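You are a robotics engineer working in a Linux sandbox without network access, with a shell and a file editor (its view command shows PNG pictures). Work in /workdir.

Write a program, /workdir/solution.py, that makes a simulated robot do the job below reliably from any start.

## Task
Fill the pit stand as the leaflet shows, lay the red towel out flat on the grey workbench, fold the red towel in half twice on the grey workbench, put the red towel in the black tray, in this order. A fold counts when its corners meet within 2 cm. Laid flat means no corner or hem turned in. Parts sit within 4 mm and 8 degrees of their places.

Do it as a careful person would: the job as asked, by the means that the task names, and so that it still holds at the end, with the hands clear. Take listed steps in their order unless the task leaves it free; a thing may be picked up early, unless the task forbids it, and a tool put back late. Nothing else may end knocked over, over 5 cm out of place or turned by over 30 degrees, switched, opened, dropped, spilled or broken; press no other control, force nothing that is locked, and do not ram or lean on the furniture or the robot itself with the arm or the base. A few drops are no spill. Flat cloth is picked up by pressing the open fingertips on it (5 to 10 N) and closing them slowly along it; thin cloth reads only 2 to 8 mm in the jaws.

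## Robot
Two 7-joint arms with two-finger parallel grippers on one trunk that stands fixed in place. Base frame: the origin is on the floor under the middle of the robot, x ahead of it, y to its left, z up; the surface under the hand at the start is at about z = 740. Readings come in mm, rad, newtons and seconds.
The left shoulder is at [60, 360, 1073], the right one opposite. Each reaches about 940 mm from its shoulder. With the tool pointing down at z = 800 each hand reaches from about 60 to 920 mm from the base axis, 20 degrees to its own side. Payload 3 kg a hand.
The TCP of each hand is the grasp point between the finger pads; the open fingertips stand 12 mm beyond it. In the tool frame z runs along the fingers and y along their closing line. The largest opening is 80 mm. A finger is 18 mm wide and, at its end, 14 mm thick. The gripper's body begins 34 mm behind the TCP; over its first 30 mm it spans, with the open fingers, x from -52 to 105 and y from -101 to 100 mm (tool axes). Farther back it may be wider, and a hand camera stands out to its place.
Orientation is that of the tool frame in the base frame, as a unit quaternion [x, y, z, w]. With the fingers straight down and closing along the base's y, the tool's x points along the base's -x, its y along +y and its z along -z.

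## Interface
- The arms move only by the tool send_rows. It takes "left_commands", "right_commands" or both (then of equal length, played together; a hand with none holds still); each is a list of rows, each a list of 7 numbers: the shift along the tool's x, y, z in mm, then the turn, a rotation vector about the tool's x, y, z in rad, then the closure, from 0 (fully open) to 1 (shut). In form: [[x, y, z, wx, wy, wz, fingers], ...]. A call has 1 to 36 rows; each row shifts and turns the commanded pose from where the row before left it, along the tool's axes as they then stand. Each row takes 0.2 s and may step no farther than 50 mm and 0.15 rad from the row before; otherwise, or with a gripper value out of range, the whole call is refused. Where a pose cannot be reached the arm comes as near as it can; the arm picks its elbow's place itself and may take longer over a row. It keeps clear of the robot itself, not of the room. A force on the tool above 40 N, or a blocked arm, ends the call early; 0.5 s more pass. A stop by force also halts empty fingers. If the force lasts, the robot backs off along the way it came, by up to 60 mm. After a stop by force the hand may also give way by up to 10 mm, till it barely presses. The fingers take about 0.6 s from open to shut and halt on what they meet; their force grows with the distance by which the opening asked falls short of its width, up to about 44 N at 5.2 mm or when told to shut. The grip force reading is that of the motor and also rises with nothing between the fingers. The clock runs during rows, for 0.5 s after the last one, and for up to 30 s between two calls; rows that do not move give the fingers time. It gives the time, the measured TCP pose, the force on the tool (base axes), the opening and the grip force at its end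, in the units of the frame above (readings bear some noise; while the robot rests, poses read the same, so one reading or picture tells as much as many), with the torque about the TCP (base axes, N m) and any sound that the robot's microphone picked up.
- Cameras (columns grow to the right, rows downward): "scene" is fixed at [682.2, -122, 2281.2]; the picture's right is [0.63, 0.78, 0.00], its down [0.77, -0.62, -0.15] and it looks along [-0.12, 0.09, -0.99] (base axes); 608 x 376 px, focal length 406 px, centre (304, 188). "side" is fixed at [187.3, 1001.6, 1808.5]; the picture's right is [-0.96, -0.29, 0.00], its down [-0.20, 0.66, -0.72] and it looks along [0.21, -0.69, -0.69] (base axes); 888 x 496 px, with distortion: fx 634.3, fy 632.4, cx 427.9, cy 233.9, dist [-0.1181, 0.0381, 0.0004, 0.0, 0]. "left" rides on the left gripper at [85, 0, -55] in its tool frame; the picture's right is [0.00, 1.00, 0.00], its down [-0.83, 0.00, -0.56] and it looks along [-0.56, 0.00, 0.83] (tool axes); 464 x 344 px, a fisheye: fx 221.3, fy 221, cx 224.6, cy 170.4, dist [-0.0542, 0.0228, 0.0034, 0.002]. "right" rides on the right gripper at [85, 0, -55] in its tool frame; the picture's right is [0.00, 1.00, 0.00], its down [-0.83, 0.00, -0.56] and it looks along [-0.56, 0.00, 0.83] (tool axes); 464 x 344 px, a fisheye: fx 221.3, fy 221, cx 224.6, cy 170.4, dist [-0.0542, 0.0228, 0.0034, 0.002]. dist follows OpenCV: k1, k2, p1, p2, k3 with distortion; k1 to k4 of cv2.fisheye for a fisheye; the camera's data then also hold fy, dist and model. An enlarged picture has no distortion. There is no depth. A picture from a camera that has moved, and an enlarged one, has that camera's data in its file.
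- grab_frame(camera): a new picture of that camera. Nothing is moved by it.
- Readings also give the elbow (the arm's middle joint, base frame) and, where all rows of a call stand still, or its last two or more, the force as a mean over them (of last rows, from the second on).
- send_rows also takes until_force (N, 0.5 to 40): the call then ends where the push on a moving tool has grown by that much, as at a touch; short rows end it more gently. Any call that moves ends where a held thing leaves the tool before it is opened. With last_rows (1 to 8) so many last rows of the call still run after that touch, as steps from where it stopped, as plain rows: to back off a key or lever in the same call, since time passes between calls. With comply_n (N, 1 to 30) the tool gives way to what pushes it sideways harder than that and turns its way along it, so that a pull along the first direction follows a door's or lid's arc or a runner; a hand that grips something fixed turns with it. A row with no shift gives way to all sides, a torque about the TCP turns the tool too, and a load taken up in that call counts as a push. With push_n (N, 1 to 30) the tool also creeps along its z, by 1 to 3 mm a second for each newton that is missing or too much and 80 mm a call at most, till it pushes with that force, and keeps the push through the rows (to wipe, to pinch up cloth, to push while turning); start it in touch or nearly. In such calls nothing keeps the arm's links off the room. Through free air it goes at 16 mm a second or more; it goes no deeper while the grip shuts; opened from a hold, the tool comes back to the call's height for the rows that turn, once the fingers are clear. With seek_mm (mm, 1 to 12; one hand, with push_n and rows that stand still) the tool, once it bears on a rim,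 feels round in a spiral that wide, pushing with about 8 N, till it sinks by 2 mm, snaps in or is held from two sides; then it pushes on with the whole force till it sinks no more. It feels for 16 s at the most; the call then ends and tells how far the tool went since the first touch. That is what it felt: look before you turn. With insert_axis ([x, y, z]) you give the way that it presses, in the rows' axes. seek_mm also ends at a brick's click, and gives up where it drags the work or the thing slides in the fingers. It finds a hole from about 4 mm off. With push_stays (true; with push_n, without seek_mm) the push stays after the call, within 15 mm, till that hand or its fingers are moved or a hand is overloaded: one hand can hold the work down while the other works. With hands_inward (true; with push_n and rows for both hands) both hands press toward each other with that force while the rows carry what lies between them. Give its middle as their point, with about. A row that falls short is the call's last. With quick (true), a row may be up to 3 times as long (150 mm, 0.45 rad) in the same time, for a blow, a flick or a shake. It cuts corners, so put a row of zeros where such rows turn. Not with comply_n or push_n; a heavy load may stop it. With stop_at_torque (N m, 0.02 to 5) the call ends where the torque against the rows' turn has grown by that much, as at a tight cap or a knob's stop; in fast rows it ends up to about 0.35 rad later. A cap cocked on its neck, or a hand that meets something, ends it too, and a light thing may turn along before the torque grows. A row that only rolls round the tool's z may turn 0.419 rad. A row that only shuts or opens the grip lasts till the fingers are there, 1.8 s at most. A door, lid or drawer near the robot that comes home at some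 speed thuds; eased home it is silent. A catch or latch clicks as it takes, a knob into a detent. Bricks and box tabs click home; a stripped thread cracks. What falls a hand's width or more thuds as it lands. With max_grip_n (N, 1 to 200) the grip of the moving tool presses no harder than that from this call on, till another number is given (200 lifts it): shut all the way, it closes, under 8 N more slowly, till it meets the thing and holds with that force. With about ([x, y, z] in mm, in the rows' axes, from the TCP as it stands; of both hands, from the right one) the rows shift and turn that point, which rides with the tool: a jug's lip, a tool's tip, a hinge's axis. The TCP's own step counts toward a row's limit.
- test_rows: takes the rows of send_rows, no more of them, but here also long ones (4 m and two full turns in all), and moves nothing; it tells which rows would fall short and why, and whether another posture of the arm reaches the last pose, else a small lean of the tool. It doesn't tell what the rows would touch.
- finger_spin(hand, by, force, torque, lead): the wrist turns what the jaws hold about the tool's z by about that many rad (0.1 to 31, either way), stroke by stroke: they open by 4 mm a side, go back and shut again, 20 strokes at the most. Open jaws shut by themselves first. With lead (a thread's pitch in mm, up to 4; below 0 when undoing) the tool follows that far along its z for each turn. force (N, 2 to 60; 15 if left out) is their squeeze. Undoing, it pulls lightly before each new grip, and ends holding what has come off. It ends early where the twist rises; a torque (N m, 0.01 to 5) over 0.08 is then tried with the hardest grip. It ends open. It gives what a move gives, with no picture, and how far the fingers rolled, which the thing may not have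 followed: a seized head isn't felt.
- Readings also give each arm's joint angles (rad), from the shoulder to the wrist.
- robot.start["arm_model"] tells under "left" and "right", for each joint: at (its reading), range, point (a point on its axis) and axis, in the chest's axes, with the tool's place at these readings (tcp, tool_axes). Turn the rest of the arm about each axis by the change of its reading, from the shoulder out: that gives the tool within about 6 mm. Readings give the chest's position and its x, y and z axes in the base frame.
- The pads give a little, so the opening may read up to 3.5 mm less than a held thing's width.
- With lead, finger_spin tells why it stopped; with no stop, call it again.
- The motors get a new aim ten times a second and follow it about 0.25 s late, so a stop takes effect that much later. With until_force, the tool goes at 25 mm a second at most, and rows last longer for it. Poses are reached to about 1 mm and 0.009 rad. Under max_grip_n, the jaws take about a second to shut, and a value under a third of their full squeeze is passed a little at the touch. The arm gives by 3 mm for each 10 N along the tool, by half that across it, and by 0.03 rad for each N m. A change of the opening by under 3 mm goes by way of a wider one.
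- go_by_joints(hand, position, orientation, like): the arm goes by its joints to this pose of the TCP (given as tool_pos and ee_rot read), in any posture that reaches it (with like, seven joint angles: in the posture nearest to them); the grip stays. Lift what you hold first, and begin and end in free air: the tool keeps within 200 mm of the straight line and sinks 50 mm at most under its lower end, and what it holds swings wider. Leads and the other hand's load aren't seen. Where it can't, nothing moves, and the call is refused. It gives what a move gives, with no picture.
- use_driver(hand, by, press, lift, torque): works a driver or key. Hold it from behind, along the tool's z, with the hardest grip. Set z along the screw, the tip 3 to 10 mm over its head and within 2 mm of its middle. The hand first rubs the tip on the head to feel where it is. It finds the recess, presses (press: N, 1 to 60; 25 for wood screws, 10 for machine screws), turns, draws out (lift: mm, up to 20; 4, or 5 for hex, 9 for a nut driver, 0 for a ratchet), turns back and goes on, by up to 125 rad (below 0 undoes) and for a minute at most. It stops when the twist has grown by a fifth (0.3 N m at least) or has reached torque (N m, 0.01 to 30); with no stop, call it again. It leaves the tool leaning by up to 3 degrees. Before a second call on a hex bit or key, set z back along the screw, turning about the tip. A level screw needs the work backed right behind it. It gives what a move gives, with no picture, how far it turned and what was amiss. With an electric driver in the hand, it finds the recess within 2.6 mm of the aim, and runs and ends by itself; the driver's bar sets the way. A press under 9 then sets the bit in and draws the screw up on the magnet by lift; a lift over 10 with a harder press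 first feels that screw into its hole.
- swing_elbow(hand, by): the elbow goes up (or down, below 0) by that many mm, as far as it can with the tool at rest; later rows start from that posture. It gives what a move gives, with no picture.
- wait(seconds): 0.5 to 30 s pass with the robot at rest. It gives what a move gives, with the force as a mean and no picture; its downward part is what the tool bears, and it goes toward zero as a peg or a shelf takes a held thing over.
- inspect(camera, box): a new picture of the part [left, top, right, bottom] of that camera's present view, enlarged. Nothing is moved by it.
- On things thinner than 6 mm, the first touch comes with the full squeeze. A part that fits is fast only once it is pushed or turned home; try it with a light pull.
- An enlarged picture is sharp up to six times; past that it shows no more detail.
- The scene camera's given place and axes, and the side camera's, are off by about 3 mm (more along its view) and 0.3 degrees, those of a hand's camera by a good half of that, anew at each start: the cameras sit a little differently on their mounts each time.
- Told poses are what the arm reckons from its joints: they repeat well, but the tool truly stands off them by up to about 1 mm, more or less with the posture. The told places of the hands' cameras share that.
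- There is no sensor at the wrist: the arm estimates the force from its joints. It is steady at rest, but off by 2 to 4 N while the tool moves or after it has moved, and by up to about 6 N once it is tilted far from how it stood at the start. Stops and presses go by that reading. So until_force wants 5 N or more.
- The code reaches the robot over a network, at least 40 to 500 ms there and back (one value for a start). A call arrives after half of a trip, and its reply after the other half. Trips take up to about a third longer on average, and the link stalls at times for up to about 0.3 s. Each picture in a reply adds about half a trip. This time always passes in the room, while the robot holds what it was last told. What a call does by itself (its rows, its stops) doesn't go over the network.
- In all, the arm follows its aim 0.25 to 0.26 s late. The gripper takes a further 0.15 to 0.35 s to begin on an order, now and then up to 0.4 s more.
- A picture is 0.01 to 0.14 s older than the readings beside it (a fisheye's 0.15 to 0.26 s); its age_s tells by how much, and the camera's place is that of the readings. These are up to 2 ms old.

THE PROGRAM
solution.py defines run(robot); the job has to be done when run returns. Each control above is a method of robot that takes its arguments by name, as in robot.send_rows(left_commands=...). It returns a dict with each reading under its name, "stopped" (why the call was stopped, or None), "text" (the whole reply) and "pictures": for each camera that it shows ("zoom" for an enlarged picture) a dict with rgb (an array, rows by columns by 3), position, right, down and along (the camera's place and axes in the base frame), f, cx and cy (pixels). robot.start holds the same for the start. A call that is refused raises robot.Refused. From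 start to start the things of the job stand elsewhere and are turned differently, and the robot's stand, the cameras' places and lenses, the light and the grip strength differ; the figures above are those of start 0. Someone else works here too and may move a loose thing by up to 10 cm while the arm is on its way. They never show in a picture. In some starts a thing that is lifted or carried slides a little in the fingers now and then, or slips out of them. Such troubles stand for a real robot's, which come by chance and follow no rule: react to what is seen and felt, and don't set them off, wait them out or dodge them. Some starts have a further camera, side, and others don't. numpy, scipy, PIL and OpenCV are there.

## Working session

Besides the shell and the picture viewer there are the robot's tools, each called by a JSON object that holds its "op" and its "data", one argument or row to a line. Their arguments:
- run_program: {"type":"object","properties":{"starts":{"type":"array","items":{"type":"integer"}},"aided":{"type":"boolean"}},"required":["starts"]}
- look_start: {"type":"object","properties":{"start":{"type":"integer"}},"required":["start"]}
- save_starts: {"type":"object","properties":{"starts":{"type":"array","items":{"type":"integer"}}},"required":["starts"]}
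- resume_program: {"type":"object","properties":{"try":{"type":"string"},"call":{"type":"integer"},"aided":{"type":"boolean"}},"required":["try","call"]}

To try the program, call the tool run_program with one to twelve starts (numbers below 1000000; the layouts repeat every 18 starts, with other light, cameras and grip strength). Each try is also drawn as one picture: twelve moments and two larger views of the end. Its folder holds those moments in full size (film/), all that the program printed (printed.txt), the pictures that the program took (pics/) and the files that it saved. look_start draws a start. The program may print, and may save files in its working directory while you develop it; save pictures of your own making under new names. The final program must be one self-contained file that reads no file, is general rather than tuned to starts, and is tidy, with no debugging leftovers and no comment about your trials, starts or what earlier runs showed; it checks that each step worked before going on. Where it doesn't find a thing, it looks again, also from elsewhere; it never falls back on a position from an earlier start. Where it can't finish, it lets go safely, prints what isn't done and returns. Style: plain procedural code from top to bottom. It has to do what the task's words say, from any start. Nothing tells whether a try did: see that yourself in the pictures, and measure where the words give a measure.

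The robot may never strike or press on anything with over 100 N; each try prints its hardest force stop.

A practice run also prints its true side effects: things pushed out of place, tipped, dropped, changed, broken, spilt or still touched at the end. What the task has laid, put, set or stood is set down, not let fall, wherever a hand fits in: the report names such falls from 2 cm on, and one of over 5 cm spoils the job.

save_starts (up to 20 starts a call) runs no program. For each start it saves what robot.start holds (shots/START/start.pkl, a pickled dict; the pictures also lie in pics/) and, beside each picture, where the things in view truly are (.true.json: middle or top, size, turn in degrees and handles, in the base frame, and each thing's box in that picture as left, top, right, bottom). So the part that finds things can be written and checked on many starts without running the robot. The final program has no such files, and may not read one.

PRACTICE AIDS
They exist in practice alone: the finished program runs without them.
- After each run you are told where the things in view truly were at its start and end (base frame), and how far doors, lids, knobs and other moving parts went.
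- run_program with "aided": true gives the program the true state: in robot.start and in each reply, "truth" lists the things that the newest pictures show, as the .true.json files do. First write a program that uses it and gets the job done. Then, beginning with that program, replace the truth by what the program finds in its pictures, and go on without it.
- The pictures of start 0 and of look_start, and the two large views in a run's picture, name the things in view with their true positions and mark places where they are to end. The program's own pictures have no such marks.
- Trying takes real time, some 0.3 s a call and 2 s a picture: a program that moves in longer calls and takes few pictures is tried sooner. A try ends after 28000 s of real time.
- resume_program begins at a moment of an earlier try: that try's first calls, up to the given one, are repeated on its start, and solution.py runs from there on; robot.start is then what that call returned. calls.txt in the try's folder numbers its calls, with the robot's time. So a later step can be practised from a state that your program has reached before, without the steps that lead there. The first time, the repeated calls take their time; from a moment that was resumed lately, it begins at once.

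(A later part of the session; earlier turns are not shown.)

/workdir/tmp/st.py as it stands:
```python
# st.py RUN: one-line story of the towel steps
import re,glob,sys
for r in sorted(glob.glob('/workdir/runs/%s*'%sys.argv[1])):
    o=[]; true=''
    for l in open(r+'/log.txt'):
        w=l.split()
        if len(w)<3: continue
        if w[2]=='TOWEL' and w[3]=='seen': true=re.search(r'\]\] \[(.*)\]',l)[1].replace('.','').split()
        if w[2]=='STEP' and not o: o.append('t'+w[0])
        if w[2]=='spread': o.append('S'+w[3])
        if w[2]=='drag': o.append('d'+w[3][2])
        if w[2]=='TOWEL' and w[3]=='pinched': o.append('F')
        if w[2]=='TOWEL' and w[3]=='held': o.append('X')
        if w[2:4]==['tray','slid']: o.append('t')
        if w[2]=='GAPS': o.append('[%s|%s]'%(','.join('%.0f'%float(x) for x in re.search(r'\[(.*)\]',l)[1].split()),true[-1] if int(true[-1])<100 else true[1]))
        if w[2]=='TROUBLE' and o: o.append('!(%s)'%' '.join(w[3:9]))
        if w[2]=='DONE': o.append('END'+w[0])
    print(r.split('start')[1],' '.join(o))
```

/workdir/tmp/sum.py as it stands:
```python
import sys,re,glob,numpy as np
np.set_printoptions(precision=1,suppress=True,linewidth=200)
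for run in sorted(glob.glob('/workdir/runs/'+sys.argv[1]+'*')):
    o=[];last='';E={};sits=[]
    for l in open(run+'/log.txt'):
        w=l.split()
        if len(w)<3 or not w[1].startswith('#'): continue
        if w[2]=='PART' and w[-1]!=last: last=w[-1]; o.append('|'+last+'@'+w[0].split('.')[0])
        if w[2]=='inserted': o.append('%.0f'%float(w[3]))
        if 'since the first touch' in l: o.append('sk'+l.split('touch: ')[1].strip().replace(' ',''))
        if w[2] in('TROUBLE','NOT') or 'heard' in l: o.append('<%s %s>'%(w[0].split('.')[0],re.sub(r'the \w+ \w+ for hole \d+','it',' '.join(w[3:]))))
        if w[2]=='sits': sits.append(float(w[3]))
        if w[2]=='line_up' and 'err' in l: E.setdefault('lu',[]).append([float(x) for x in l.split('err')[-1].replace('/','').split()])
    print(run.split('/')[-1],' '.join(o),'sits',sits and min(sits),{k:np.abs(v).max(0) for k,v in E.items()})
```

{"op": "run_program", "data": {
  "starts": [168,169,170,171,172,173,174,175,176,177,178,179],
  "aided": true
}}

```text
start 168: the program ran to its end; ended at 2270 s after 1203 calls; force stops 0; side effects: none; picture: runs/041_start168/film.png
truly, at the start (base frame, mm): pit stand middle [347.0, 393.0, 751.0], turned -91.0 degrees; red oil tube middle [540.0, 24.0, 779.0], turned 47.0 degrees; yellow oil tube middle [662.0, 339.0, 779.0], turned -126.0 degrees; green oil tube middle [667.0, 289.0, 779.0], turned -157.0 degrees; hard case battery middle [601.0, 156.0, 769.0], turned 86.0 degrees; hard case battery middle [394.0, 214.0, 769.0], turned 71.0 degrees; purple nut driver middle [496.0, 290.0, 754.0], turned -90.0 degrees; orange nut driver middle [496.0, 386.0, 754.0], turned -90.0 degrees; teal nut driver middle [496.0, 194.0, 754.0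], turned -90.0 degrees; pink nut driver middle [496.0, 338.0, 754.0], turned -90.0 degrees; silver nut driver middle [496.0, 242.0, 754.0], turned -90.0 degrees; red towel middle [681.0, -319.0, 758.0], its own corners [[659.0, -302.0, 743.0], [576.0, -370.0, 743.0], [800.0, -406.0, 744.0], [726.0, -185.0, 744.0]], 36% lying open; grey workbench top [670.0, 40.0, 740.0], turned 90.0 degrees; towel tray top [382.0, -278.0, 744.0], turned -92.0 degrees; pit kit board middle [530.0, 290.0, 743.0], turned -90.0 degrees; pit stand leaflet middle [839.0, 215.0, 873.0], turned -80.0 degrees
truly, at the end (base frame, mm): pit stand middle [347.0, 393.0, 751.0], turned -91.0 degrees; red oil tube middle [374.0, 470.0, 784.0], turned -150.0 degrees; yellow oil tube middle [373.0, 428.0, 784.0], turned -123.0 degrees; green oil tube middle [372.0, 386.0, 784.0], turned -129.0 degrees; hard case battery middle [373.0, 346.0, 774.0], turned -91.0 degrees; hard case battery middle [372.0, 308.0, 774.0], turned 89.0 degrees; purple nut driver middle [320.0, 479.0, 791.0], turned 149.0 degrees; orange nut driver middle [320.0, 436.0, 791.0], turned 89.0 degrees; teal nut driver middle [320.0, 393.0, 791.0], turned 89.0 degrees; pink nut driver middle [318.0, 350.0, 791.0], turned 29.0 degrees; silver nut driver middle [318.0, 307.0, 791.0], turned 29.0 degrees; red towel middle [379.0, -278.0, 756.0], its own corners [[456.0, -204.0, 750.0], [442.0, -210.0, 778.0], [458.0, -214.0, 763.0], [458.0, -207.0, 756.0]], 26% lying open; grey workbench top [670.0, 40.0, 740.0], turned 90.0 degrees; towel tray top [379.0, -275.0, 744.0], turned -93.0 degrees; black tray middle [379.0, -275.0, 755.0], turned -93.0 degrees
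The stand is filled, and the towel lies folded in the tray, its corners about 20 mm apart.

start 169: the program ran to its end; ended at 1828 s after 1097 calls; force stops 0; side effects: none; picture: runs/041_start169/film.png
truly, at the start (base frame, mm): pit stand middle [394.0, 264.0, 751.0], turned -85.0 degrees; red oil tube middle [500.0, 91.0, 779.0], turned 121.0 degrees; yellow oil tube middle [576.0, 465.0, 779.0], turned -32.0 degrees; green oil tube middle [559.0, 65.0, 779.0], turned 178.0 degrees; hard case battery middle [669.0, 254.0, 775.0], turned 131.0 degrees; hard case battery middle [704.0, 345.0, 769.0], turned -166.0 degrees; purple nut driver middle [546.0, 240.0, 754.0], turned -90.0 degrees; orange nut driver middle [546.0, 336.0, 754.0], turned -90.0 degrees; teal nut driver middle [546.0, 144.0, 754.0], turned -90.0 degrees; pink nut driver middle [546.0, 288.0, 754.0], turned -90.0 degrees; silver nut driver middle [546.0, 192.0, 754.0], turned -90.0 degrees; red towel middle [723.0, -408.0, 759.0], its own corners [[709.0, -388.0, 743.0], [619.0, -460.0, 743.0], [827.0, -511.0, 744.0], [744.0, -276.0, 743.0]], 35% lying open; grey workbench top [720.0, -10.0, 740.0], turned 90.0 degrees; towel tray top [438.0, -249.0, 744.0], turned -93.0 degrees; black tray middle [438.0, -249.0, 755.0], turned -93.0 degrees; pit kit board middle [580.0, 240.0, 743.0], turned -90.0 degrees
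truly, at the end (base frame, mm): pit stand middle [393.0, 264.0, 751.0], turned -84.0 degrees; red oil tube middle [411.0, 345.0, 784.0], turned 121.0 degrees; yellow oil tube middle [415.0, 302.0, 784.0], turned 52.0 degrees; green oil tube middle [419.0, 261.0, 784.0], turned -133.0 degrees; hard case battery middle [424.0, 221.0, 774.0], turned -84.0 degrees; hard case battery middle [427.0, 183.0, 774.0], turned -84.0 degrees; purple nut driver middle [357.0, 347.0, 791.0], turned 96.0 degrees; orange nut driver middle [361.0, 305.0, 791.0], turned 35.0 degrees; teal nut driver middle [366.0, 262.0, 791.0], turned -24.0 degrees; pink nut driver middle [369.0, 219.0, 791.0], turned 35.0 degrees; silver nut driver middle [374.0, 176.0, 791.0], turned -25.0 degrees; red towel middle [425.0, -256.0, 757.0], its own corners [[501.0, -188.0, 760.0], [500.0, -191.0, 773.0], [495.0, -177.0, 747.0], [499.0, -183.0, 756.0]], 26% lying open; grey workbench top [720.0, -10.0, 740.0], turned 90.0 degrees; towel tray top [432.0, -250.0, 744.0], turned -93.0 degrees; black tray middle [432.0, -250.0, 755.0], turned -93.0 degrees
The stand is filled, and the towel lies folded in the tray, its corners about 15 mm apart.

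start 170: the program ran to its end; ended at 1367 s after 1045 calls; force stops 0; side effects: nut driver purple on the floor; picture: runs/041_start170/film.png
truly, at the start (base frame, mm): pit stand middle [436.0, 435.0, 751.0], turned -81.0 degrees; red oil tube middle [534.0, 42.0, 779.0], turned -47.0 degrees; yellow oil tube middle [592.0, 502.0, 779.0], turned -127.0 degrees; green oil tube middle [678.0, 362.0, 785.0], turned 145.0 degrees; hard case battery middle [504.0, 181.0, 769.0], turned -31.0 degrees; hard case battery middle [536.0, 504.0, 769.0], turned 175.0 degrees; purple nut driver middle [596.0, 340.0, 754.0], turned -88.0 degrees; orange nut driver middle [593.0, 436.0, 754.0], turned -88.0 degrees; teal nut driver middle [600.0, 244.0, 754.0], turned -88.0 degrees; pink nut driver middle [595.0, 388.0, 754.0], turned -88.0 degrees; silver nut driver middle [598.0, 292.0, 754.0], turned -88.0 degrees; red towel middle [791.0, -252.0, 758.0], its own corners [[771.0, -233.0, 743.0], [684.0, -299.0, 743.0], [910.0, -342.0, 744.0], [828.0, -100.0, 744.0]], 38% lying open; grey workbench top [770.0, 90.0, 740.0], turned 90.0 degrees; towel tray top [515.0, -200.0, 744.0], turned -85.0 degrees; black tray middle [515.0, -200.0, 755.0], turned -85.0 degrees; pit kit board middle [630.0, 342.0, 743.0], turned -88.0 degrees
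truly, at the end (base frame, mm): pit stand middle [436.0, 435.0, 751.0], turned -81.0 degrees; red oil tube middle [449.0, 516.0, 784.0], turned 63.0 degrees; yellow oil tube middle [455.0, 474.0, 784.0], turned -59.0 degrees; green oil tube middle [462.0, 433.0, 784.0], turned -151.0 degrees; hard case battery middle [470.0, 394.0, 774.0], turned 99.0 degrees; hard case battery middle [475.0, 356.0, 774.0], turned 99.0 degrees; purple nut driver middle [-944.0, 1167.0, 8.0], turned 41.0 degrees; orange nut driver middle [402.0, 473.0, 791.0], turned -81.0 degrees; teal nut driver middle [408.0, 431.0, 791.0], turned -22.0 degrees; pink nut driver middle [416.0, 388.0, 791.0], turned 39.0 degrees; silver nut driver middle [422.0, 346.0, 791.0], turned 159.0 degrees; red towel middle [791.0, -252.0, 758.0], its own corners [[771.0, -233.0, 743.0], [684.0, -299.0, 743.0], [910.0, -342.0, 744.0], [828.0, -100.0, 744.0]], 38% lying open; grey workbench top [770.0, 90.0, 740.0], turned 90.0 degrees; towel tray top [515.0, -200.0, 744.0], turned -85.0 degrees; black tray middle [515.0, -200.0, 755.0], turned -85.0 degrees
Stopped, because the purple driver for hole 6 is not seen. Not done: seat the purple driver for hole 6; lay the towel flat; fold it once; fold it again; put it in the tray, with the tray at its place.

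start 171: the program ran to its end; ended at 891 s after 571 calls; force stops 0; side effects: none; picture: runs/041_start171/film.png
truly, at the start (base frame, mm): pit stand middle [355.0, 290.0, 751.0], turned -90.0 degrees; red oil tube middle [630.0, 122.0, 779.0], turned 15.0 degrees; yellow oil tube middle [665.0, 214.0, 779.0], turned 144.0 degrees; green oil tube middle [678.0, 304.0, 779.0], turned 95.0 degrees; hard case battery middle [275.0, 328.0, 769.0], turned 21.0 degrees; hard case battery middle [681.0, 389.0, 769.0], turned 72.0 degrees; purple nut driver middle [496.0, 290.0, 754.0], turned -90.0 degrees; orange nut driver middle [496.0, 386.0, 754.0], turned -90.0 degrees; teal nut driver middle [496.0, 194.0, 754.0], turned -90.0 degrees; pink nut driver middle [496.0, 338.0, 754.0], turned -90.0 degrees; silver nut driver middle [496.0, 242.0, 754.0], turned -90.0 degrees; red towel middle [686.0, -309.0, 758.0], its own corners [[666.0, -287.0, 743.0], [573.0, -346.0, 743.0], [814.0, -394.0, 744.0], [749.0, -175.0, 744.0]], 37% lying open; grey workbench top [670.0, 40.0, 740.0], turned 90.0 degrees; towel tray top [395.0, -267.0, 744.0], turned -87.0 degrees; pit kit board middle [530.0, 290.0, 743.0], turned -90.0 degrees; black tray middle [395.0, -267.0, 755.0], turned -87.0 degrees
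truly, at the end (base frame, mm): pit stand middle [353.0, 288.0, 751.0], turned -89.0 degrees; red oil tube middle [379.0, 366.0, 784.0], turned 132.0 degrees; yellow oil tube middle [379.0, 324.0, 784.0], turned 165.0 degrees; green oil tube middle [379.0, 282.0, 784.0], turned 129.0 degrees; hard case battery middle [380.0, 204.0, 774.0], turned 91.0 degrees; hard case battery middle [380.0, 242.0, 774.0], turned -89.0 degrees; purple nut driver middle [324.0, 373.0, 791.0], turned 150.0 degrees; orange nut driver middle [325.0, 331.0, 791.0], turned 30.0 degrees; teal nut driver middle [325.0, 288.0, 791.0], turned 30.0 degrees; pink nut driver middle [325.0, 245.0, 791.0], turned 30.0 degrees; silver nut driver middle [326.0, 202.0, 791.0], turned -29.0 degrees; red towel middle [392.0, -273.0, 757.0], its own corners [[458.0, -182.0, 747.0], [461.0, -198.0, 753.0], [452.0, -195.0, 758.0], [453.0, -196.0, 765.0]], 27% lying open; grey workbench top [670.0, 40.0, 740.0], turned 90.0 degrees; towel tray top [391.0, -264.0, 744.0], turned -87.0 degrees; black tray middle [391.0, -264.0, 755.0], turned -87.0 degrees
The stand is filled, and the towel lies folded in the tray, its corners about 15 mm apart.

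start 172: the program ran to its end; ended at 1070 s after 828 calls; force stops 0; side effects: pit towel on the floor; picture: runs/041_start172/film.png
truly, at the start (base frame, mm): pit stand middle [338.0, 290.0, 751.0], turned -95.0 degrees; red oil tube middle [637.0, 399.0, 779.0], turned -152.0 degrees; yellow oil tube middle [581.0, 153.0, 779.0], turned 77.0 degrees; green oil tube middle [492.0, 132.0, 779.0], turned 115.0 degrees; hard case battery middle [588.0, 93.0, 769.0], turned -4.0 degrees; hard case battery middle [677.0, 289.0, 769.0], turned 3.0 degrees; purple nut driver middle [496.0, 340.0, 754.0], turned -90.0 degrees; orange nut driver middle [496.0, 436.0, 754.0], turned -90.0 degrees; teal nut driver middle [496.0, 244.0, 754.0], turned -90.0 degrees; pink nut driver middle [496.0, 388.0, 754.0], turned -90.0 degrees; silver nut driver middle [496.0, 292.0, 754.0], turned -90.0 degrees; red towel middle [680.0, -238.0, 760.0], its own corners [[657.0, -218.0, 743.0], [592.0, -320.0, 743.0], [814.0, -296.0, 744.0], [676.0, -94.0, 744.0]], 37% lying open; grey workbench top [670.0, 90.0, 740.0], turned 90.0 degrees; towel tray top [394.0, -277.0, 744.0], turned -84.0 degrees; pit stand leaflet middle [831.0, 251.0, 873.0], turned -90.0 degrees; pit kit board middle [530.0, 340.0, 743.0], turned -90.0 degrees
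truly, at the end (base frame, mm): pit stand middle [338.0, 290.0, 751.0], turned -95.0 degrees; red oil tube middle [370.0, 365.0, 784.0], turned -121.0 degrees; yellow oil tube middle [367.0, 323.0, 784.0], turned -90.0 degrees; green oil tube middle [364.0, 281.0, 784.0], turned -159.0 degrees; hard case battery middle [357.0, 203.0, 774.0], turned 85.0 degrees; hard case battery middle [361.0, 241.0, 774.0], turned 85.0 degrees; purple nut driver middle [318.0, 378.0, 791.0], turned 25.0 degrees; orange nut driver middle [314.0, 335.0, 791.0], turned 25.0 degrees; teal nut driver middle [311.0, 292.0, 791.0], turned -95.0 degrees; pink nut driver middle [307.0, 249.0, 791.0], turned 24.0 degrees; silver nut driver middle [303.0, 206.0, 791.0], turned 25.0 degrees; red towel middle [244.0, 668.0, 21.0], its own corners [[296.0, 511.0, 3.0], [122.0, 748.0, 7.0], [254.0, 561.0, 3.0], [310.0, 725.0, 3.0]], 31% lying open; grey workbench top [670.0, 90.0, 740.0], turned 90.0 degrees; towel tray top [394.0, -272.0, 744.0], turned -84.0 degrees; black tray middle [394.0, -272.0, 755.0], turned -84.0 degrees
Stopped, because the towel is not seen. Not done: lay the towel flat; fold it once; fold it again; put it in the tray, with the tray at its place.

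start 173: the program ran to its end; ended at 837 s after 521 calls; force stops 0; side effects: none; picture: runs/041_start173/film.png
truly, at the start (base frame, mm): pit stand middle [407.0, 298.0, 751.0], turned -95.0 degrees; red oil tube middle [706.0, 58.0, 779.0], turned -171.0 degrees; yellow oil tube middle [693.0, 219.0, 779.0], turned -133.0 degrees; green oil tube middle [598.0, 27.0, 779.0], turned 68.0 degrees; hard case battery middle [521.0, 443.0, 769.0], turned 21.0 degrees; hard case battery middle [711.0, 327.0, 769.0], turned -136.0 degrees; purple nut driver middle [546.0, 240.0, 754.0], turned -90.0 degrees; orange nut driver middle [546.0, 336.0, 754.0], turned -90.0 degrees; teal nut driver middle [546.0, 144.0, 754.0], turned -90.0 degrees; pink nut driver middle [546.0, 288.0, 754.0], turned -90.0 degrees; silver nut driver middle [546.0, 192.0, 754.0], turned -90.0 degrees; red towel middle [717.0, -341.0, 759.0], its own corners [[699.0, -321.0, 743.0], [611.0, -387.0, 743.0], [825.0, -440.0, 744.0], [767.0, -205.0, 743.0]], 37% lying open; grey workbench top [720.0, -10.0, 740.0], turned 90.0 degrees; towel tray top [446.0, -360.0, 744.0], turned -95.0 degrees; pit kit board middle [580.0, 240.0, 743.0], turned -90.0 degrees; orange t-shirt middle [720.0, 484.0, 775.0], its own corners (two of the hem, then the upper outer ends) [[724.0, 565.0, 742.0], [743.0, 489.0, 741.0], [621.0, 468.0, 741.0], [793.0, 545.0, 743.0]], the middle of its top edge [667.0, 392.0, 742.0], 17% lying open
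truly, at the end (base frame, mm): pit stand middle [407.0, 298.0, 751.0], turned -95.0 degrees; red oil tube middle [440.0, 373.0, 784.0], turned -72.0 degrees; yellow oil tube middle [436.0, 331.0, 784.0], turned -99.0 degrees; green oil tube middle [432.0, 290.0, 784.0], turned 134.0 degrees; hard case battery middle [425.0, 212.0, 774.0], turned -96.0 degrees; hard case battery middle [429.0, 250.0, 774.0], turned -96.0 degrees; purple nut driver middle [388.0, 387.0, 791.0], turned -156.0 degrees; orange nut driver middle [383.0, 344.0, 791.0], turned 24.0 degrees; teal nut driver middle [380.0, 301.0, 791.0], turned -35.0 degrees; pink nut driver middle [376.0, 259.0, 791.0], turned 24.0 degrees; silver nut driver middle [372.0, 215.0, 791.0], turned -36.0 degrees; red towel middle [445.0, -370.0, 756.0], its own corners [[526.0, -302.0, 747.0], [528.0, -305.0, 752.0], [530.0, -310.0, 759.0], [523.0, -309.0, 766.0]], 26% lying open; grey workbench top [720.0, -10.0, 740.0], turned 90.0 degrees; towel tray top [446.0, -364.0, 744.0], turned -96.0 degrees; black tray middle [446.0, -364.0, 755.0], turned -96.0 degrees
The stand is filled, and the towel lies folded in the tray, its corners about 11 mm apart.

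start 174: the program ran to its end; ended at 1744 s after 960 calls; force stops 0; side effects: none; picture: runs/041_start174/film.png
truly, at the start (base frame, mm): pit stand middle [458.0, 304.0, 751.0], turned 82.0 degrees; red oil tube middle [488.0, 3.0, 779.0], turned 92.0 degrees; yellow oil tube middle [756.0, 224.0, 779.0], turned 127.0 degrees; green oil tube middle [678.0, 88.0, 779.0], turned -8.0 degrees; hard case battery middle [777.0, 344.0, 769.0], turned 23.0 degrees; hard case battery middle [702.0, 137.0, 756.0], turned 154.0 degrees; purple nut driver middle [596.0, 290.0, 754.0], turned -90.0 degrees; orange nut driver middle [596.0, 386.0, 754.0], turned -90.0 degrees; teal nut driver middle [596.0, 194.0, 754.0], turned -90.0 degrees; pink nut driver middle [596.0, 338.0, 754.0], turned -90.0 degrees; silver nut driver middle [596.0, 242.0, 754.0], turned -90.0 degrees; red towel middle [786.0, -248.0, 758.0], its own corners [[753.0, -239.0, 743.0], [704.0, -335.0, 743.0], [933.0, -281.0, 744.0], [779.0, -100.0, 744.0]], 37% lying open; grey workbench top [770.0, 40.0, 740.0], turned 90.0 degrees; towel tray top [500.0, -246.0, 744.0], turned -84.0 degrees; pit kit board middle [630.0, 290.0, 743.0], turned -90.0 degrees; black tray middle [500.0, -246.0, 755.0], turned -84.0 degrees
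truly, at the end (base frame, mm): pit stand middle [458.0, 304.0, 751.0], turned 82.0 degrees; red oil tube middle [421.0, 230.0, 784.0], turned 142.0 degrees; yellow oil tube middle [427.0, 272.0, 784.0], turned 29.0 degrees; green oil tube middle [433.0, 314.0, 784.0], turned -17.0 degrees; hard case battery middle [438.0, 354.0, 774.0], turned -98.0 degrees; hard case battery middle [443.0, 391.0, 774.0], turned -98.0 degrees; purple nut driver middle [473.0, 215.0, 791.0], turned 142.0 degrees; orange nut driver middle [480.0, 258.0, 791.0], turned -98.0 degrees; teal nut driver middle [485.0, 300.0, 791.0], turned 141.0 degrees; pink nut driver middle [491.0, 343.0, 791.0], turned -38.0 degrees; silver nut driver middle [497.0, 385.0, 791.0], turned 142.0 degrees; red towel middle [513.0, -248.0, 756.0], its own corners [[587.0, -180.0, 755.0], [594.0, -179.0, 762.0], [576.0, -173.0, 774.0], [587.0, -175.0, 747.0]], 26% lying open; grey workbench top [770.0, 40.0, 740.0], turned 90.0 degrees; towel tray top [502.0, -248.0, 744.0], turned -85.0 degrees; black tray middle [502.0, -248.0, 755.0], turned -85.0 degrees
The stand is filled, and the towel lies folded in the tray, its corners about 17 mm apart.

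start 175: the program ran to its end; ended at 1391 s after 811 calls; force stops 0; side effects: none; picture: runs/041_start175/film.png
truly, at the start (base frame, mm): pit stand middle [368.0, 272.0, 751.0], turned -88.0 degrees; red oil tube middle [518.0, 3.0, 779.0], turned -6.0 degrees; yellow oil tube middle [516.0, 455.0, 779.0], turned -14.0 degrees; green oil tube middle [648.0, 81.0, 779.0], turned 54.0 degrees; hard case battery middle [409.0, 6.0, 769.0], turned -154.0 degrees; hard case battery middle [575.0, 189.0, 775.0], turned 45.0 degrees; purple nut driver middle [496.0, 240.0, 754.0], turned -90.0 degrees; orange nut driver middle [496.0, 336.0, 754.0], turned -90.0 degrees; teal nut driver middle [496.0, 144.0, 754.0], turned -90.0 degrees; pink nut driver middle [496.0, 288.0, 754.0], turned -90.0 degrees; silver nut driver middle [496.0, 192.0, 754.0], turned -90.0 degrees; red towel middle [694.0, -327.0, 760.0], its own corners [[680.0, -295.0, 743.0], [589.0, -367.0, 743.0], [797.0, -429.0, 743.0], [760.0, -203.0, 744.0]], 33% lying open; grey workbench top [670.0, -10.0, 740.0], turned 90.0 degrees; towel tray top [389.0, -389.0, 744.0], turned -91.0 degrees; pit kit board middle [530.0, 240.0, 743.0], turned -90.0 degrees; black tray middle [389.0, -389.0, 755.0], turned -91.0 degrees
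truly, at the end (base frame, mm): pit stand middle [366.0, 271.0, 751.0], turned -89.0 degrees; red oil tube middle [391.0, 350.0, 784.0], turned 165.0 degrees; yellow oil tube middle [392.0, 307.0, 784.0], turned 75.0 degrees; green oil tube middle [392.0, 265.0, 784.0], turned 118.0 degrees; hard case battery middle [394.0, 187.0, 774.0], turned -89.0 degrees; hard case battery middle [394.0, 226.0, 774.0], turned 91.0 degrees; purple nut driver middle [337.0, 356.0, 791.0], turned -89.0 degrees; orange nut driver middle [338.0, 313.0, 791.0], turned 31.0 degrees; teal nut driver middle [339.0, 271.0, 791.0], turned 31.0 degrees; pink nut driver middle [340.0, 227.0, 791.0], turned -29.0 degrees; silver nut driver middle [341.0, 184.0, 791.0], turned -29.0 degrees; red towel middle [382.0, -399.0, 756.0], its own corners [[463.0, -336.0, 761.0], [463.0, -333.0, 756.0], [461.0, -328.0, 748.0], [450.0, -334.0, 774.0]], 27% lying open; grey workbench top [670.0, -10.0, 740.0], turned 90.0 degrees; towel tray top [389.0, -387.0, 744.0], turned -91.0 degrees; black tray middle [389.0, -387.0, 755.0], turned -91.0 degrees
The stand is filled, and the towel lies folded in the tray, its corners about 19 mm apart.

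start 176: the program ran to its end; ended at 1154 s after 660 calls; force stops 0; side effects: none; picture: runs/041_start176/film.png
truly, at the start (base frame, mm): pit stand middle [364.0, 344.0, 751.0], turned -94.0 degrees; red oil tube middle [275.0, 341.0, 779.0], turned 6.0 degrees; yellow oil tube middle [518.0, 111.0, 779.0], turned -44.0 degrees; green oil tube middle [676.0, 372.0, 779.0], turned -170.0 degrees; hard case battery middle [615.0, 252.0, 775.0], turned -147.0 degrees; hard case battery middle [646.0, 452.0, 769.0], turned 162.0 degrees; purple nut driver middle [496.0, 340.0, 754.0], turned -90.0 degrees; orange nut driver middle [496.0, 436.0, 754.0], turned -90.0 degrees; teal nut driver middle [496.0, 244.0, 754.0], turned -90.0 degrees; pink nut driver middle [496.0, 388.0, 754.0], turned -90.0 degrees; silver nut driver middle [496.0, 292.0, 754.0], turned -90.0 degrees; red towel middle [683.0, -316.0, 759.0], its own corners [[670.0, -287.0, 743.0], [573.0, -337.0, 743.0], [789.0, -418.0, 743.0], [758.0, -196.0, 745.0]], 34% lying open; grey workbench top [670.0, 90.0, 740.0], turned 90.0 degrees; towel tray top [397.0, -283.0, 744.0], turned -87.0 degrees; pit kit board middle [530.0, 340.0, 743.0], turned -90.0 degrees; pit stand leaflet middle [822.0, 242.0, 873.0], turned -95.0 degrees
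truly, at the end (base frame, mm): pit stand middle [364.0, 344.0, 751.0], turned -94.0 degrees; red oil tube middle [394.0, 420.0, 784.0], turned 23.0 degrees; yellow oil tube middle [392.0, 378.0, 784.0], turned 11.0 degrees; green oil tube middle [389.0, 336.0, 784.0], turned -104.0 degrees; hard case battery middle [384.0, 258.0, 774.0], turned -94.0 degrees; hard case battery middle [387.0, 296.0, 774.0], turned -93.0 degrees; purple nut driver middle [341.0, 431.0, 791.0], turned -33.0 degrees; orange nut driver middle [339.0, 389.0, 791.0], turned 25.0 degrees; teal nut driver middle [336.0, 346.0, 791.0], turned 26.0 degrees; pink nut driver middle [333.0, 303.0, 791.0], turned 26.0 degrees; silver nut driver middle [331.0, 260.0, 791.0], turned 26.0 degrees; red towel middle [397.0, -287.0, 757.0], its own corners [[468.0, -220.0, 753.0], [480.0, -218.0, 756.0], [479.0, -218.0, 762.0], [460.0, -216.0, 749.0]], 28% lying open; grey workbench top [670.0, 90.0, 740.0], turned 90.0 degrees; towel tray top [396.0, -284.0, 744.0], turned -88.0 degrees; black tray middle [396.0, -284.0, 755.0], turned -88.0 degrees
The stand is filled, and the towel lies folded in the tray, its corners about 1 mm apart.

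start 177: the program ran to its end; ended at 1604 s after 814 calls; force stops 0; side effects: none; picture: runs/041_start177/film.png
truly, at the start (base frame, mm): pit stand middle [351.0, 114.0, 751.0], turned -102.0 degrees; red oil tube middle [364.0, 268.0, 779.0], turned 78.0 degrees; yellow oil tube middle [423.0, 361.0, 779.0], turned -43.0 degrees; green oil tube middle [670.0, 334.0, 753.0], turned -80.0 degrees; hard case battery middle [648.0, 236.0, 769.0], turned -18.0 degrees; hard case battery middle [614.0, 44.0, 769.0], turned 69.0 degrees; purple nut driver middle [496.0, 190.0, 754.0], turned -90.0 degrees; orange nut driver middle [496.0, 286.0, 754.0], turned -90.0 degrees; teal nut driver middle [496.0, 94.0, 754.0], turned -90.0 degrees; pink nut driver middle [496.0, 238.0, 754.0], turned -90.0 degrees; silver nut driver middle [496.0, 142.0, 754.0], turned -90.0 degrees; red towel middle [692.0, -433.0, 758.0], its own corners [[673.0, -415.0, 743.0], [582.0, -474.0, 743.0], [805.0, -529.0, 744.0], [739.0, -288.0, 744.0]], 37% lying open; grey workbench top [670.0, -60.0, 740.0], turned 90.0 degrees; towel tray top [413.0, -332.0, 744.0], turned -93.0 degrees; pit kit board middle [530.0, 190.0, 743.0], turned -90.0 degrees; black tray middle [413.0, -332.0, 755.0], turned -93.0 degrees
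truly, at the end (base frame, mm): pit stand middle [350.0, 114.0, 751.0], turned -102.0 degrees; red oil tube middle [392.0, 184.0, 784.0], turned 56.0 degrees; yellow oil tube middle [383.0, 144.0, 784.0], turned -96.0 degrees; green oil tube middle [375.0, 102.0, 784.0], turned -154.0 degrees; hard case battery middle [358.0, 27.0, 774.0], turned 78.0 degrees; hard case battery middle [366.0, 63.0, 774.0], turned -103.0 degrees; purple nut driver middle [341.0, 204.0, 791.0], turned 76.0 degrees; orange nut driver middle [332.0, 162.0, 791.0], turned 18.0 degrees; teal nut driver middle [323.0, 119.0, 791.0], turned -42.0 degrees; pink nut driver middle [314.0, 78.0, 791.0], turned -42.0 degrees; silver nut driver middle [303.0, 37.0, 791.0], turned -165.0 degrees; red towel middle [403.0, -343.0, 756.0], its own corners [[474.0, -276.0, 768.0], [490.0, -277.0, 758.0], [483.0, -278.0, 753.0], [481.0, -275.0, 748.0]], 27% lying open; grey workbench top [670.0, -60.0, 740.0], turned 90.0 degrees; towel tray top [406.0, -331.0, 744.0], turned -93.0 degrees; black tray middle [406.0, -331.0, 755.0], turned -93.0 degrees
The stand is filled, and the towel lies folded in the tray, its corners about 14 mm apart.

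start 178: the program ran to its end; ended at 950 s after 546 calls; force stops 0; side effects: none; picture: runs/041_start178/film.png
truly, at the start (base frame, mm): pit stand middle [383.0, 282.0, 751.0], turned -92.0 degrees; red oil tube middle [545.0, 433.0, 779.0], turned 161.0 degrees; yellow oil tube middle [561.0, 5.0, 779.0], turned 46.0 degrees; green oil tube middle [719.0, 119.0, 779.0], turned 142.0 degrees; hard case battery middle [703.0, 366.0, 749.0], turned 130.0 degrees; hard case battery middle [724.0, 290.0, 769.0], turned 86.0 degrees; purple nut driver middle [546.0, 240.0, 754.0], turned -90.0 degrees; orange nut driver middle [546.0, 336.0, 754.0], turned -90.0 degrees; teal nut driver middle [546.0, 144.0, 754.0], turned -90.0 degrees; pink nut driver middle [546.0, 288.0, 754.0], turned -90.0 degrees; silver nut driver middle [546.0, 192.0, 754.0], turned -90.0 degrees; red towel middle [731.0, -392.0, 758.0], its own corners [[708.0, -377.0, 743.0], [632.0, -460.0, 743.0], [840.0, -467.0, 743.0], [747.0, -238.0, 744.0]], 38% lying open; grey workbench top [720.0, -10.0, 740.0], turned 90.0 degrees; towel tray top [436.0, -356.0, 744.0], turned -90.0 degrees; pit kit board middle [580.0, 240.0, 743.0], turned -90.0 degrees; orange t-shirt middle [720.0, 483.0, 774.0], its own corners (two of the hem, then the upper outer ends) [[724.0, 565.0, 742.0], [743.0, 489.0, 741.0], [621.0, 468.0, 741.0], [793.0, 545.0, 743.0]], the middle of its top edge [666.0, 393.0, 742.0], 17% lying open
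truly, at the end (base frame, mm): pit stand middle [383.0, 282.0, 751.0], turned -92.0 degrees; red oil tube middle [410.0, 360.0, 784.0], turned 178.0 degrees; yellow oil tube middle [409.0, 317.0, 784.0], turned 117.0 degrees; green oil tube middle [409.0, 275.0, 784.0], turned -157.0 degrees; hard case battery middle [407.0, 197.0, 774.0], turned -92.0 degrees; hard case battery middle [407.0, 235.0, 774.0], turned 88.0 degrees; purple nut driver middle [357.0, 369.0, 791.0], turned 88.0 degrees; orange nut driver middle [356.0, 326.0, 791.0], turned 28.0 degrees; teal nut driver middle [355.0, 283.0, 791.0], turned -32.0 degrees; pink nut driver middle [354.0, 240.0, 791.0], turned 28.0 degrees; silver nut driver middle [353.0, 197.0, 791.0], turned -32.0 degrees; red towel middle [429.0, -357.0, 757.0], its own corners [[496.0, -273.0, 751.0], [504.0, -285.0, 752.0], [504.0, -289.0, 758.0], [497.0, -283.0, 766.0]], 27% lying open; grey workbench top [720.0, -10.0, 740.0], turned 90.0 degrees; towel tray top [429.0, -358.0, 744.0], turned -90.0 degrees; black tray middle [429.0, -358.0, 755.0], turned -90.0 degrees
The stand is filled, and the towel lies folded in the tray, its corners about 19 mm apart.

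start 179: the program ran to its end; ended at 933 s after 572 calls; force stops 0; side effects: none; picture: runs/041_start179/film.png
truly, at the start (base frame, mm): pit stand middle [343.0, 185.0, 751.0], turned 82.0 degrees; red oil tube middle [655.0, 54.0, 779.0], turned -23.0 degrees; yellow oil tube middle [661.0, 168.0, 779.0], turned 30.0 degrees; green oil tube middle [602.0, 191.0, 785.0], turned -96.0 degrees; hard case battery middle [383.0, 349.0, 769.0], turned 97.0 degrees; hard case battery middle [556.0, -6.0, 769.0], turned 130.0 degrees; purple nut driver middle [496.0, 190.0, 754.0], turned -90.0 degrees; orange nut driver middle [496.0, 286.0, 754.0], turned -90.0 degrees; teal nut driver middle [496.0, 94.0, 754.0], turned -90.0 degrees; pink nut driver middle [496.0, 238.0, 754.0], turned -90.0 degrees; silver nut driver middle [496.0, 142.0, 754.0], turned -90.0 degrees; red towel middle [671.0, -391.0, 759.0], its own corners [[648.0, -381.0, 743.0], [588.0, -477.0, 743.0], [809.0, -439.0, 744.0], [651.0, -240.0, 744.0]], 38% lying open; grey workbench top [670.0, -60.0, 740.0], turned 90.0 degrees; towel tray top [385.0, -367.0, 744.0], turned -92.0 degrees; pit kit board middle [530.0, 190.0, 743.0], turned -90.0 degrees; orange t-shirt middle [670.0, 434.0, 775.0], its own corners (two of the hem, then the upper outer ends) [[675.0, 515.0, 742.0], [693.0, 439.0, 741.0], [572.0, 418.0, 741.0], [743.0, 495.0, 743.0]], the middle of its top edge [618.0, 342.0, 742.0], 17% lying open
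truly, at the end (base frame, mm): pit stand middle [343.0, 185.0, 751.0], turned 82.0 degrees; red oil tube middle [306.0, 112.0, 784.0], turned -110.0 degrees; yellow oil tube middle [311.0, 153.0, 784.0], turned -53.0 degrees; green oil tube middle [318.0, 195.0, 784.0], turned 168.0 degrees; hard case battery middle [328.0, 272.0, 774.0], turned -97.0 degrees; hard case battery middle [323.0, 235.0, 774.0], turned -98.0 degrees; purple nut driver middle [358.0, 96.0, 791.0], turned 22.0 degrees; orange nut driver middle [364.0, 139.0, 791.0], turned -159.0 degrees; teal nut driver middle [370.0, 181.0, 791.0], turned 142.0 degrees; pink nut driver middle [376.0, 224.0, 791.0], turned 141.0 degrees; silver nut driver middle [382.0, 266.0, 791.0], turned 142.0 degrees; red towel middle [380.0, -377.0, 757.0], its own corners [[458.0, -299.0, 748.0], [461.0, -312.0, 753.0], [456.0, -316.0, 759.0], [457.0, -312.0, 765.0]], 27% lying open; grey workbench top [670.0, -60.0, 740.0], turned 90.0 degrees; towel tray top [387.0, -368.0, 744.0], turned -92.0 degrees; black tray middle [387.0, -368.0, 755.0], turned -92.0 degrees
The stand is filled, and the towel lies folded in the tray, its corners about 14 mm apart.
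```

```bash
cd /workdir && python3 tmp/st.py 041; python3 tmp/sum.py 041 | cut -c1-260
```

```text
168 t630.2 t dr S1 F [16,8|16] F [9,13|9] t [9,13|9] X [23|19] dr dr dr dr dr t S1 F [11,10|14] F [24,10|17] dr S1 S1 F [8,4|9] F [24,19|25] dr S1 S1 F [11,6|13] F [15,9|11] t [15,9|11] X [20|17] t [20|16] END2269.8
169 t480.8 t dr S1 F [16,6|19] F [18,20|15] dr S0 S1 F [19,4|18] F [22,20|22] dr S1 S1 S1 S1 S1 S1 S1 S1 S1 F [23,8|20] S0 F [17,8|20] F [11,10|11] t [11,10|11] X [15|15] t [15|15] END1827.5
170 END1366.9
171 t530.4 t dr S1 F [13,6|12] F [9,8|8] t [9,8|8] X [15|16] t [15|16] END890.6
172 t534.6 t S1 F [13,10|14] F [25,15|19] dr S1 !(the towel is not seen) !(the towel is not seen) !(the towel is not seen) !(the towel is not seen) !(the towel is not seen) !(the towel is not seen) !(the towel is not seen) !(the towel is not seen) t END1070.1
173 t471.7 t dr S1 F [18,4|19] F [6,11|6] t [6,11|6] X [11|10] t [11|9] END836.7
174 t874.5 t dr dr dr S1 F [22,8|19] S0 S1 S0 S1 S1 S1 F [15,6|15] F [15,8|16] t [15,8|16] X [17|19] t [17|19] END1744.1
175 t641.6 t dr S1 F [10,3|10] F [12,33|13] dr S1 S1 F [14,3|16] F [13,6|8] t [13,6|8] X [19|14] t [19|13] END1390.5
176 t562.0 t dr S1 F [24,19|19] S0 S1 F [11,1|14] F [5,18|13] t [5,18|13] X [1|20] t [1|20] END1153.6
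177 t644.2 t dr S1 F [17,17|17] F [22,18|18] dr S1 S1 dr S1 S1 S1 F [11,4|11] F [11,19|11] t [11,19|11] X [14|15] t [14|16] END1603.8
178 t571.3 t dr S1 F [14,8|13] F [10,16|8] t [10,16|8] X [19|18] t [19|18] END949.8
179 t559.2 t S1 F [18,5|17] F [8,9|8] t [8,9|8] X [14|16] t [14|17] END933.1
041_start168 |1@47 -1 |2@87 -0 |3@127 -1 |4@167 -1 |5@208 -1 |6@244 -1 |7@304 14 sk[-1.3,-3.4,-0.4] |8@417 -1 |9@484 1 |10@555 -1 sits 0.46 {'lu': array([1.7, 2.5, 1.1, 4. ])}
041_start169 |1@39 -1 |2@71 13 sk[-0.3,3.8,-0.4] |3@111 -1 |4@140 -2 |5@171 14 sk[-0.8,0.5,-14.9] |6@207 -0 |7@264 -1 |8@317 0 |9@369 1 |10@426 -0 sits 0.35 {'lu': array([2.8, 1.2, 1.3, 3. ])}
041_start170 |1@41 -1 |2@74 -1 |3@106 -1 |4@138 14 sk[-0.4,0.4,-15.1] |5@170 14 sk[-0.6,0.2,-15.0] |6@212 <230 it is not in the left hand> <316 go_by_joints heard: thud, thud, thud> <316 stopped (left hand): the held thing left the tool; the commanded pose is 
041_start171 |1@41 14 sk[-5.2,-1.0,0.1] |2@85 -0 |3@123 -1 |4@160 -0 |5@216 -2 |6@251 0 |7@305 0 |8@362 -0 |9@419 0 |10@474 -0 sits 0.45 {'lu': array([3.2, 1.6, 1.2, 2. ])}
041_start172 |1@43 -1 |2@73 -1 |3@109 -1 |4@142 -0 |5@175 13 sk[1.6,0.0,0.2] |6@212 0 |7@268 -1 |8@327 <348 go_by_joints heard: thud> <349 stopped (left hand): the held thing left the tool; the commanded pose is now the measured one> -1 |9@418 -0 |10@474 -0 <8
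041_start173 |1@39 -1 |2@71 -0 |3@100 -1 |4@133 -1 |5@159 13 sk[-0.2,1.3,-15.1] |6@201 -1 |7@257 -1 |8@312 0 |9@364 0 |10@416 0 sits 0.51 {'lu': array([2.9, 2.3, 1.4, 1. ])}
041_start174 |1@42 -1 |2@77 13 sk[0.2,-2.4,0.3] |3@120 -1 |4@154 -1 |5@188 <204 it is not in the right hand> <248 the hands met> <306 the hands met> 13 sk[-0.5,-0.7,-15.1] |6@393 <405 it is not in the left hand> <438 send_rows heard: thud> <438 it is not in th
041_start175 |1@48 -1 |2@85 -1 |3@126 -1 |4@164 14 sk[-1.8,-0.7,0.2] |5@203 13 sk[-1.3,0.5,-15.0] |6@240 <295 it cannot be seated as it is held> 1 |7@388 -1 |8@446 0 |9@512 0 |10@570 0 sits 0.45 {'lu': array([1.6, 1.7, 1.3, 3. ])}
041_start176 |1@46 -0 |2@74 -1 |3@109 -1 |4@146 -1 |5@178 -2 |6@210 6 sk[1.3,1.2,-1.0] 1 |7@300 16 sk[0.5,-2.8,-1.2] |8@384 0 |9@440 0 |10@498 -0 sits 0.45 {'lu': array([5.2, 2.6, 3.8, 2. ])}
041_start177 |1@47 -1 |2@86 -1 |3@122 -1 |4@187 -0 |5@227 14 sk[-1.0,0.3,0.2] |6@275 18 sk[2.2,1.3,-0.9] |7@367 -0 |8@433 -0 |9@497 15 sk[-2.4,2.7,-0.9] |10@580 0 sits 0.31 {'lu': array([1.5, 2.1, 1.4, 1. ])}
041_start178 |1@44 -0 |2@79 -1 |3@114 -1 |4@148 13 sk[-0.5,0.0,-14.7] |5@207 -1 |6@268 -0 |7@330 0 |8@389 0 |9@449 0 |10@508 -0 sits 0.43 {'lu': array([0.8, 0.8, 1.4, 1. ])}
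041_start179 |1@46 -1 |2@82 -1 |3@121 -0 |4@165 15 sk[-1.0,0.0,-15.0] |5@196 14 sk[-0.5,-0.9,-15.2] |6@236 0 |7@291 0 |8@356 1 |9@419 1 |10@482 1 sits 0.21 {'lu': array([1.6, 1.6, 1.2, 1. ])}
```

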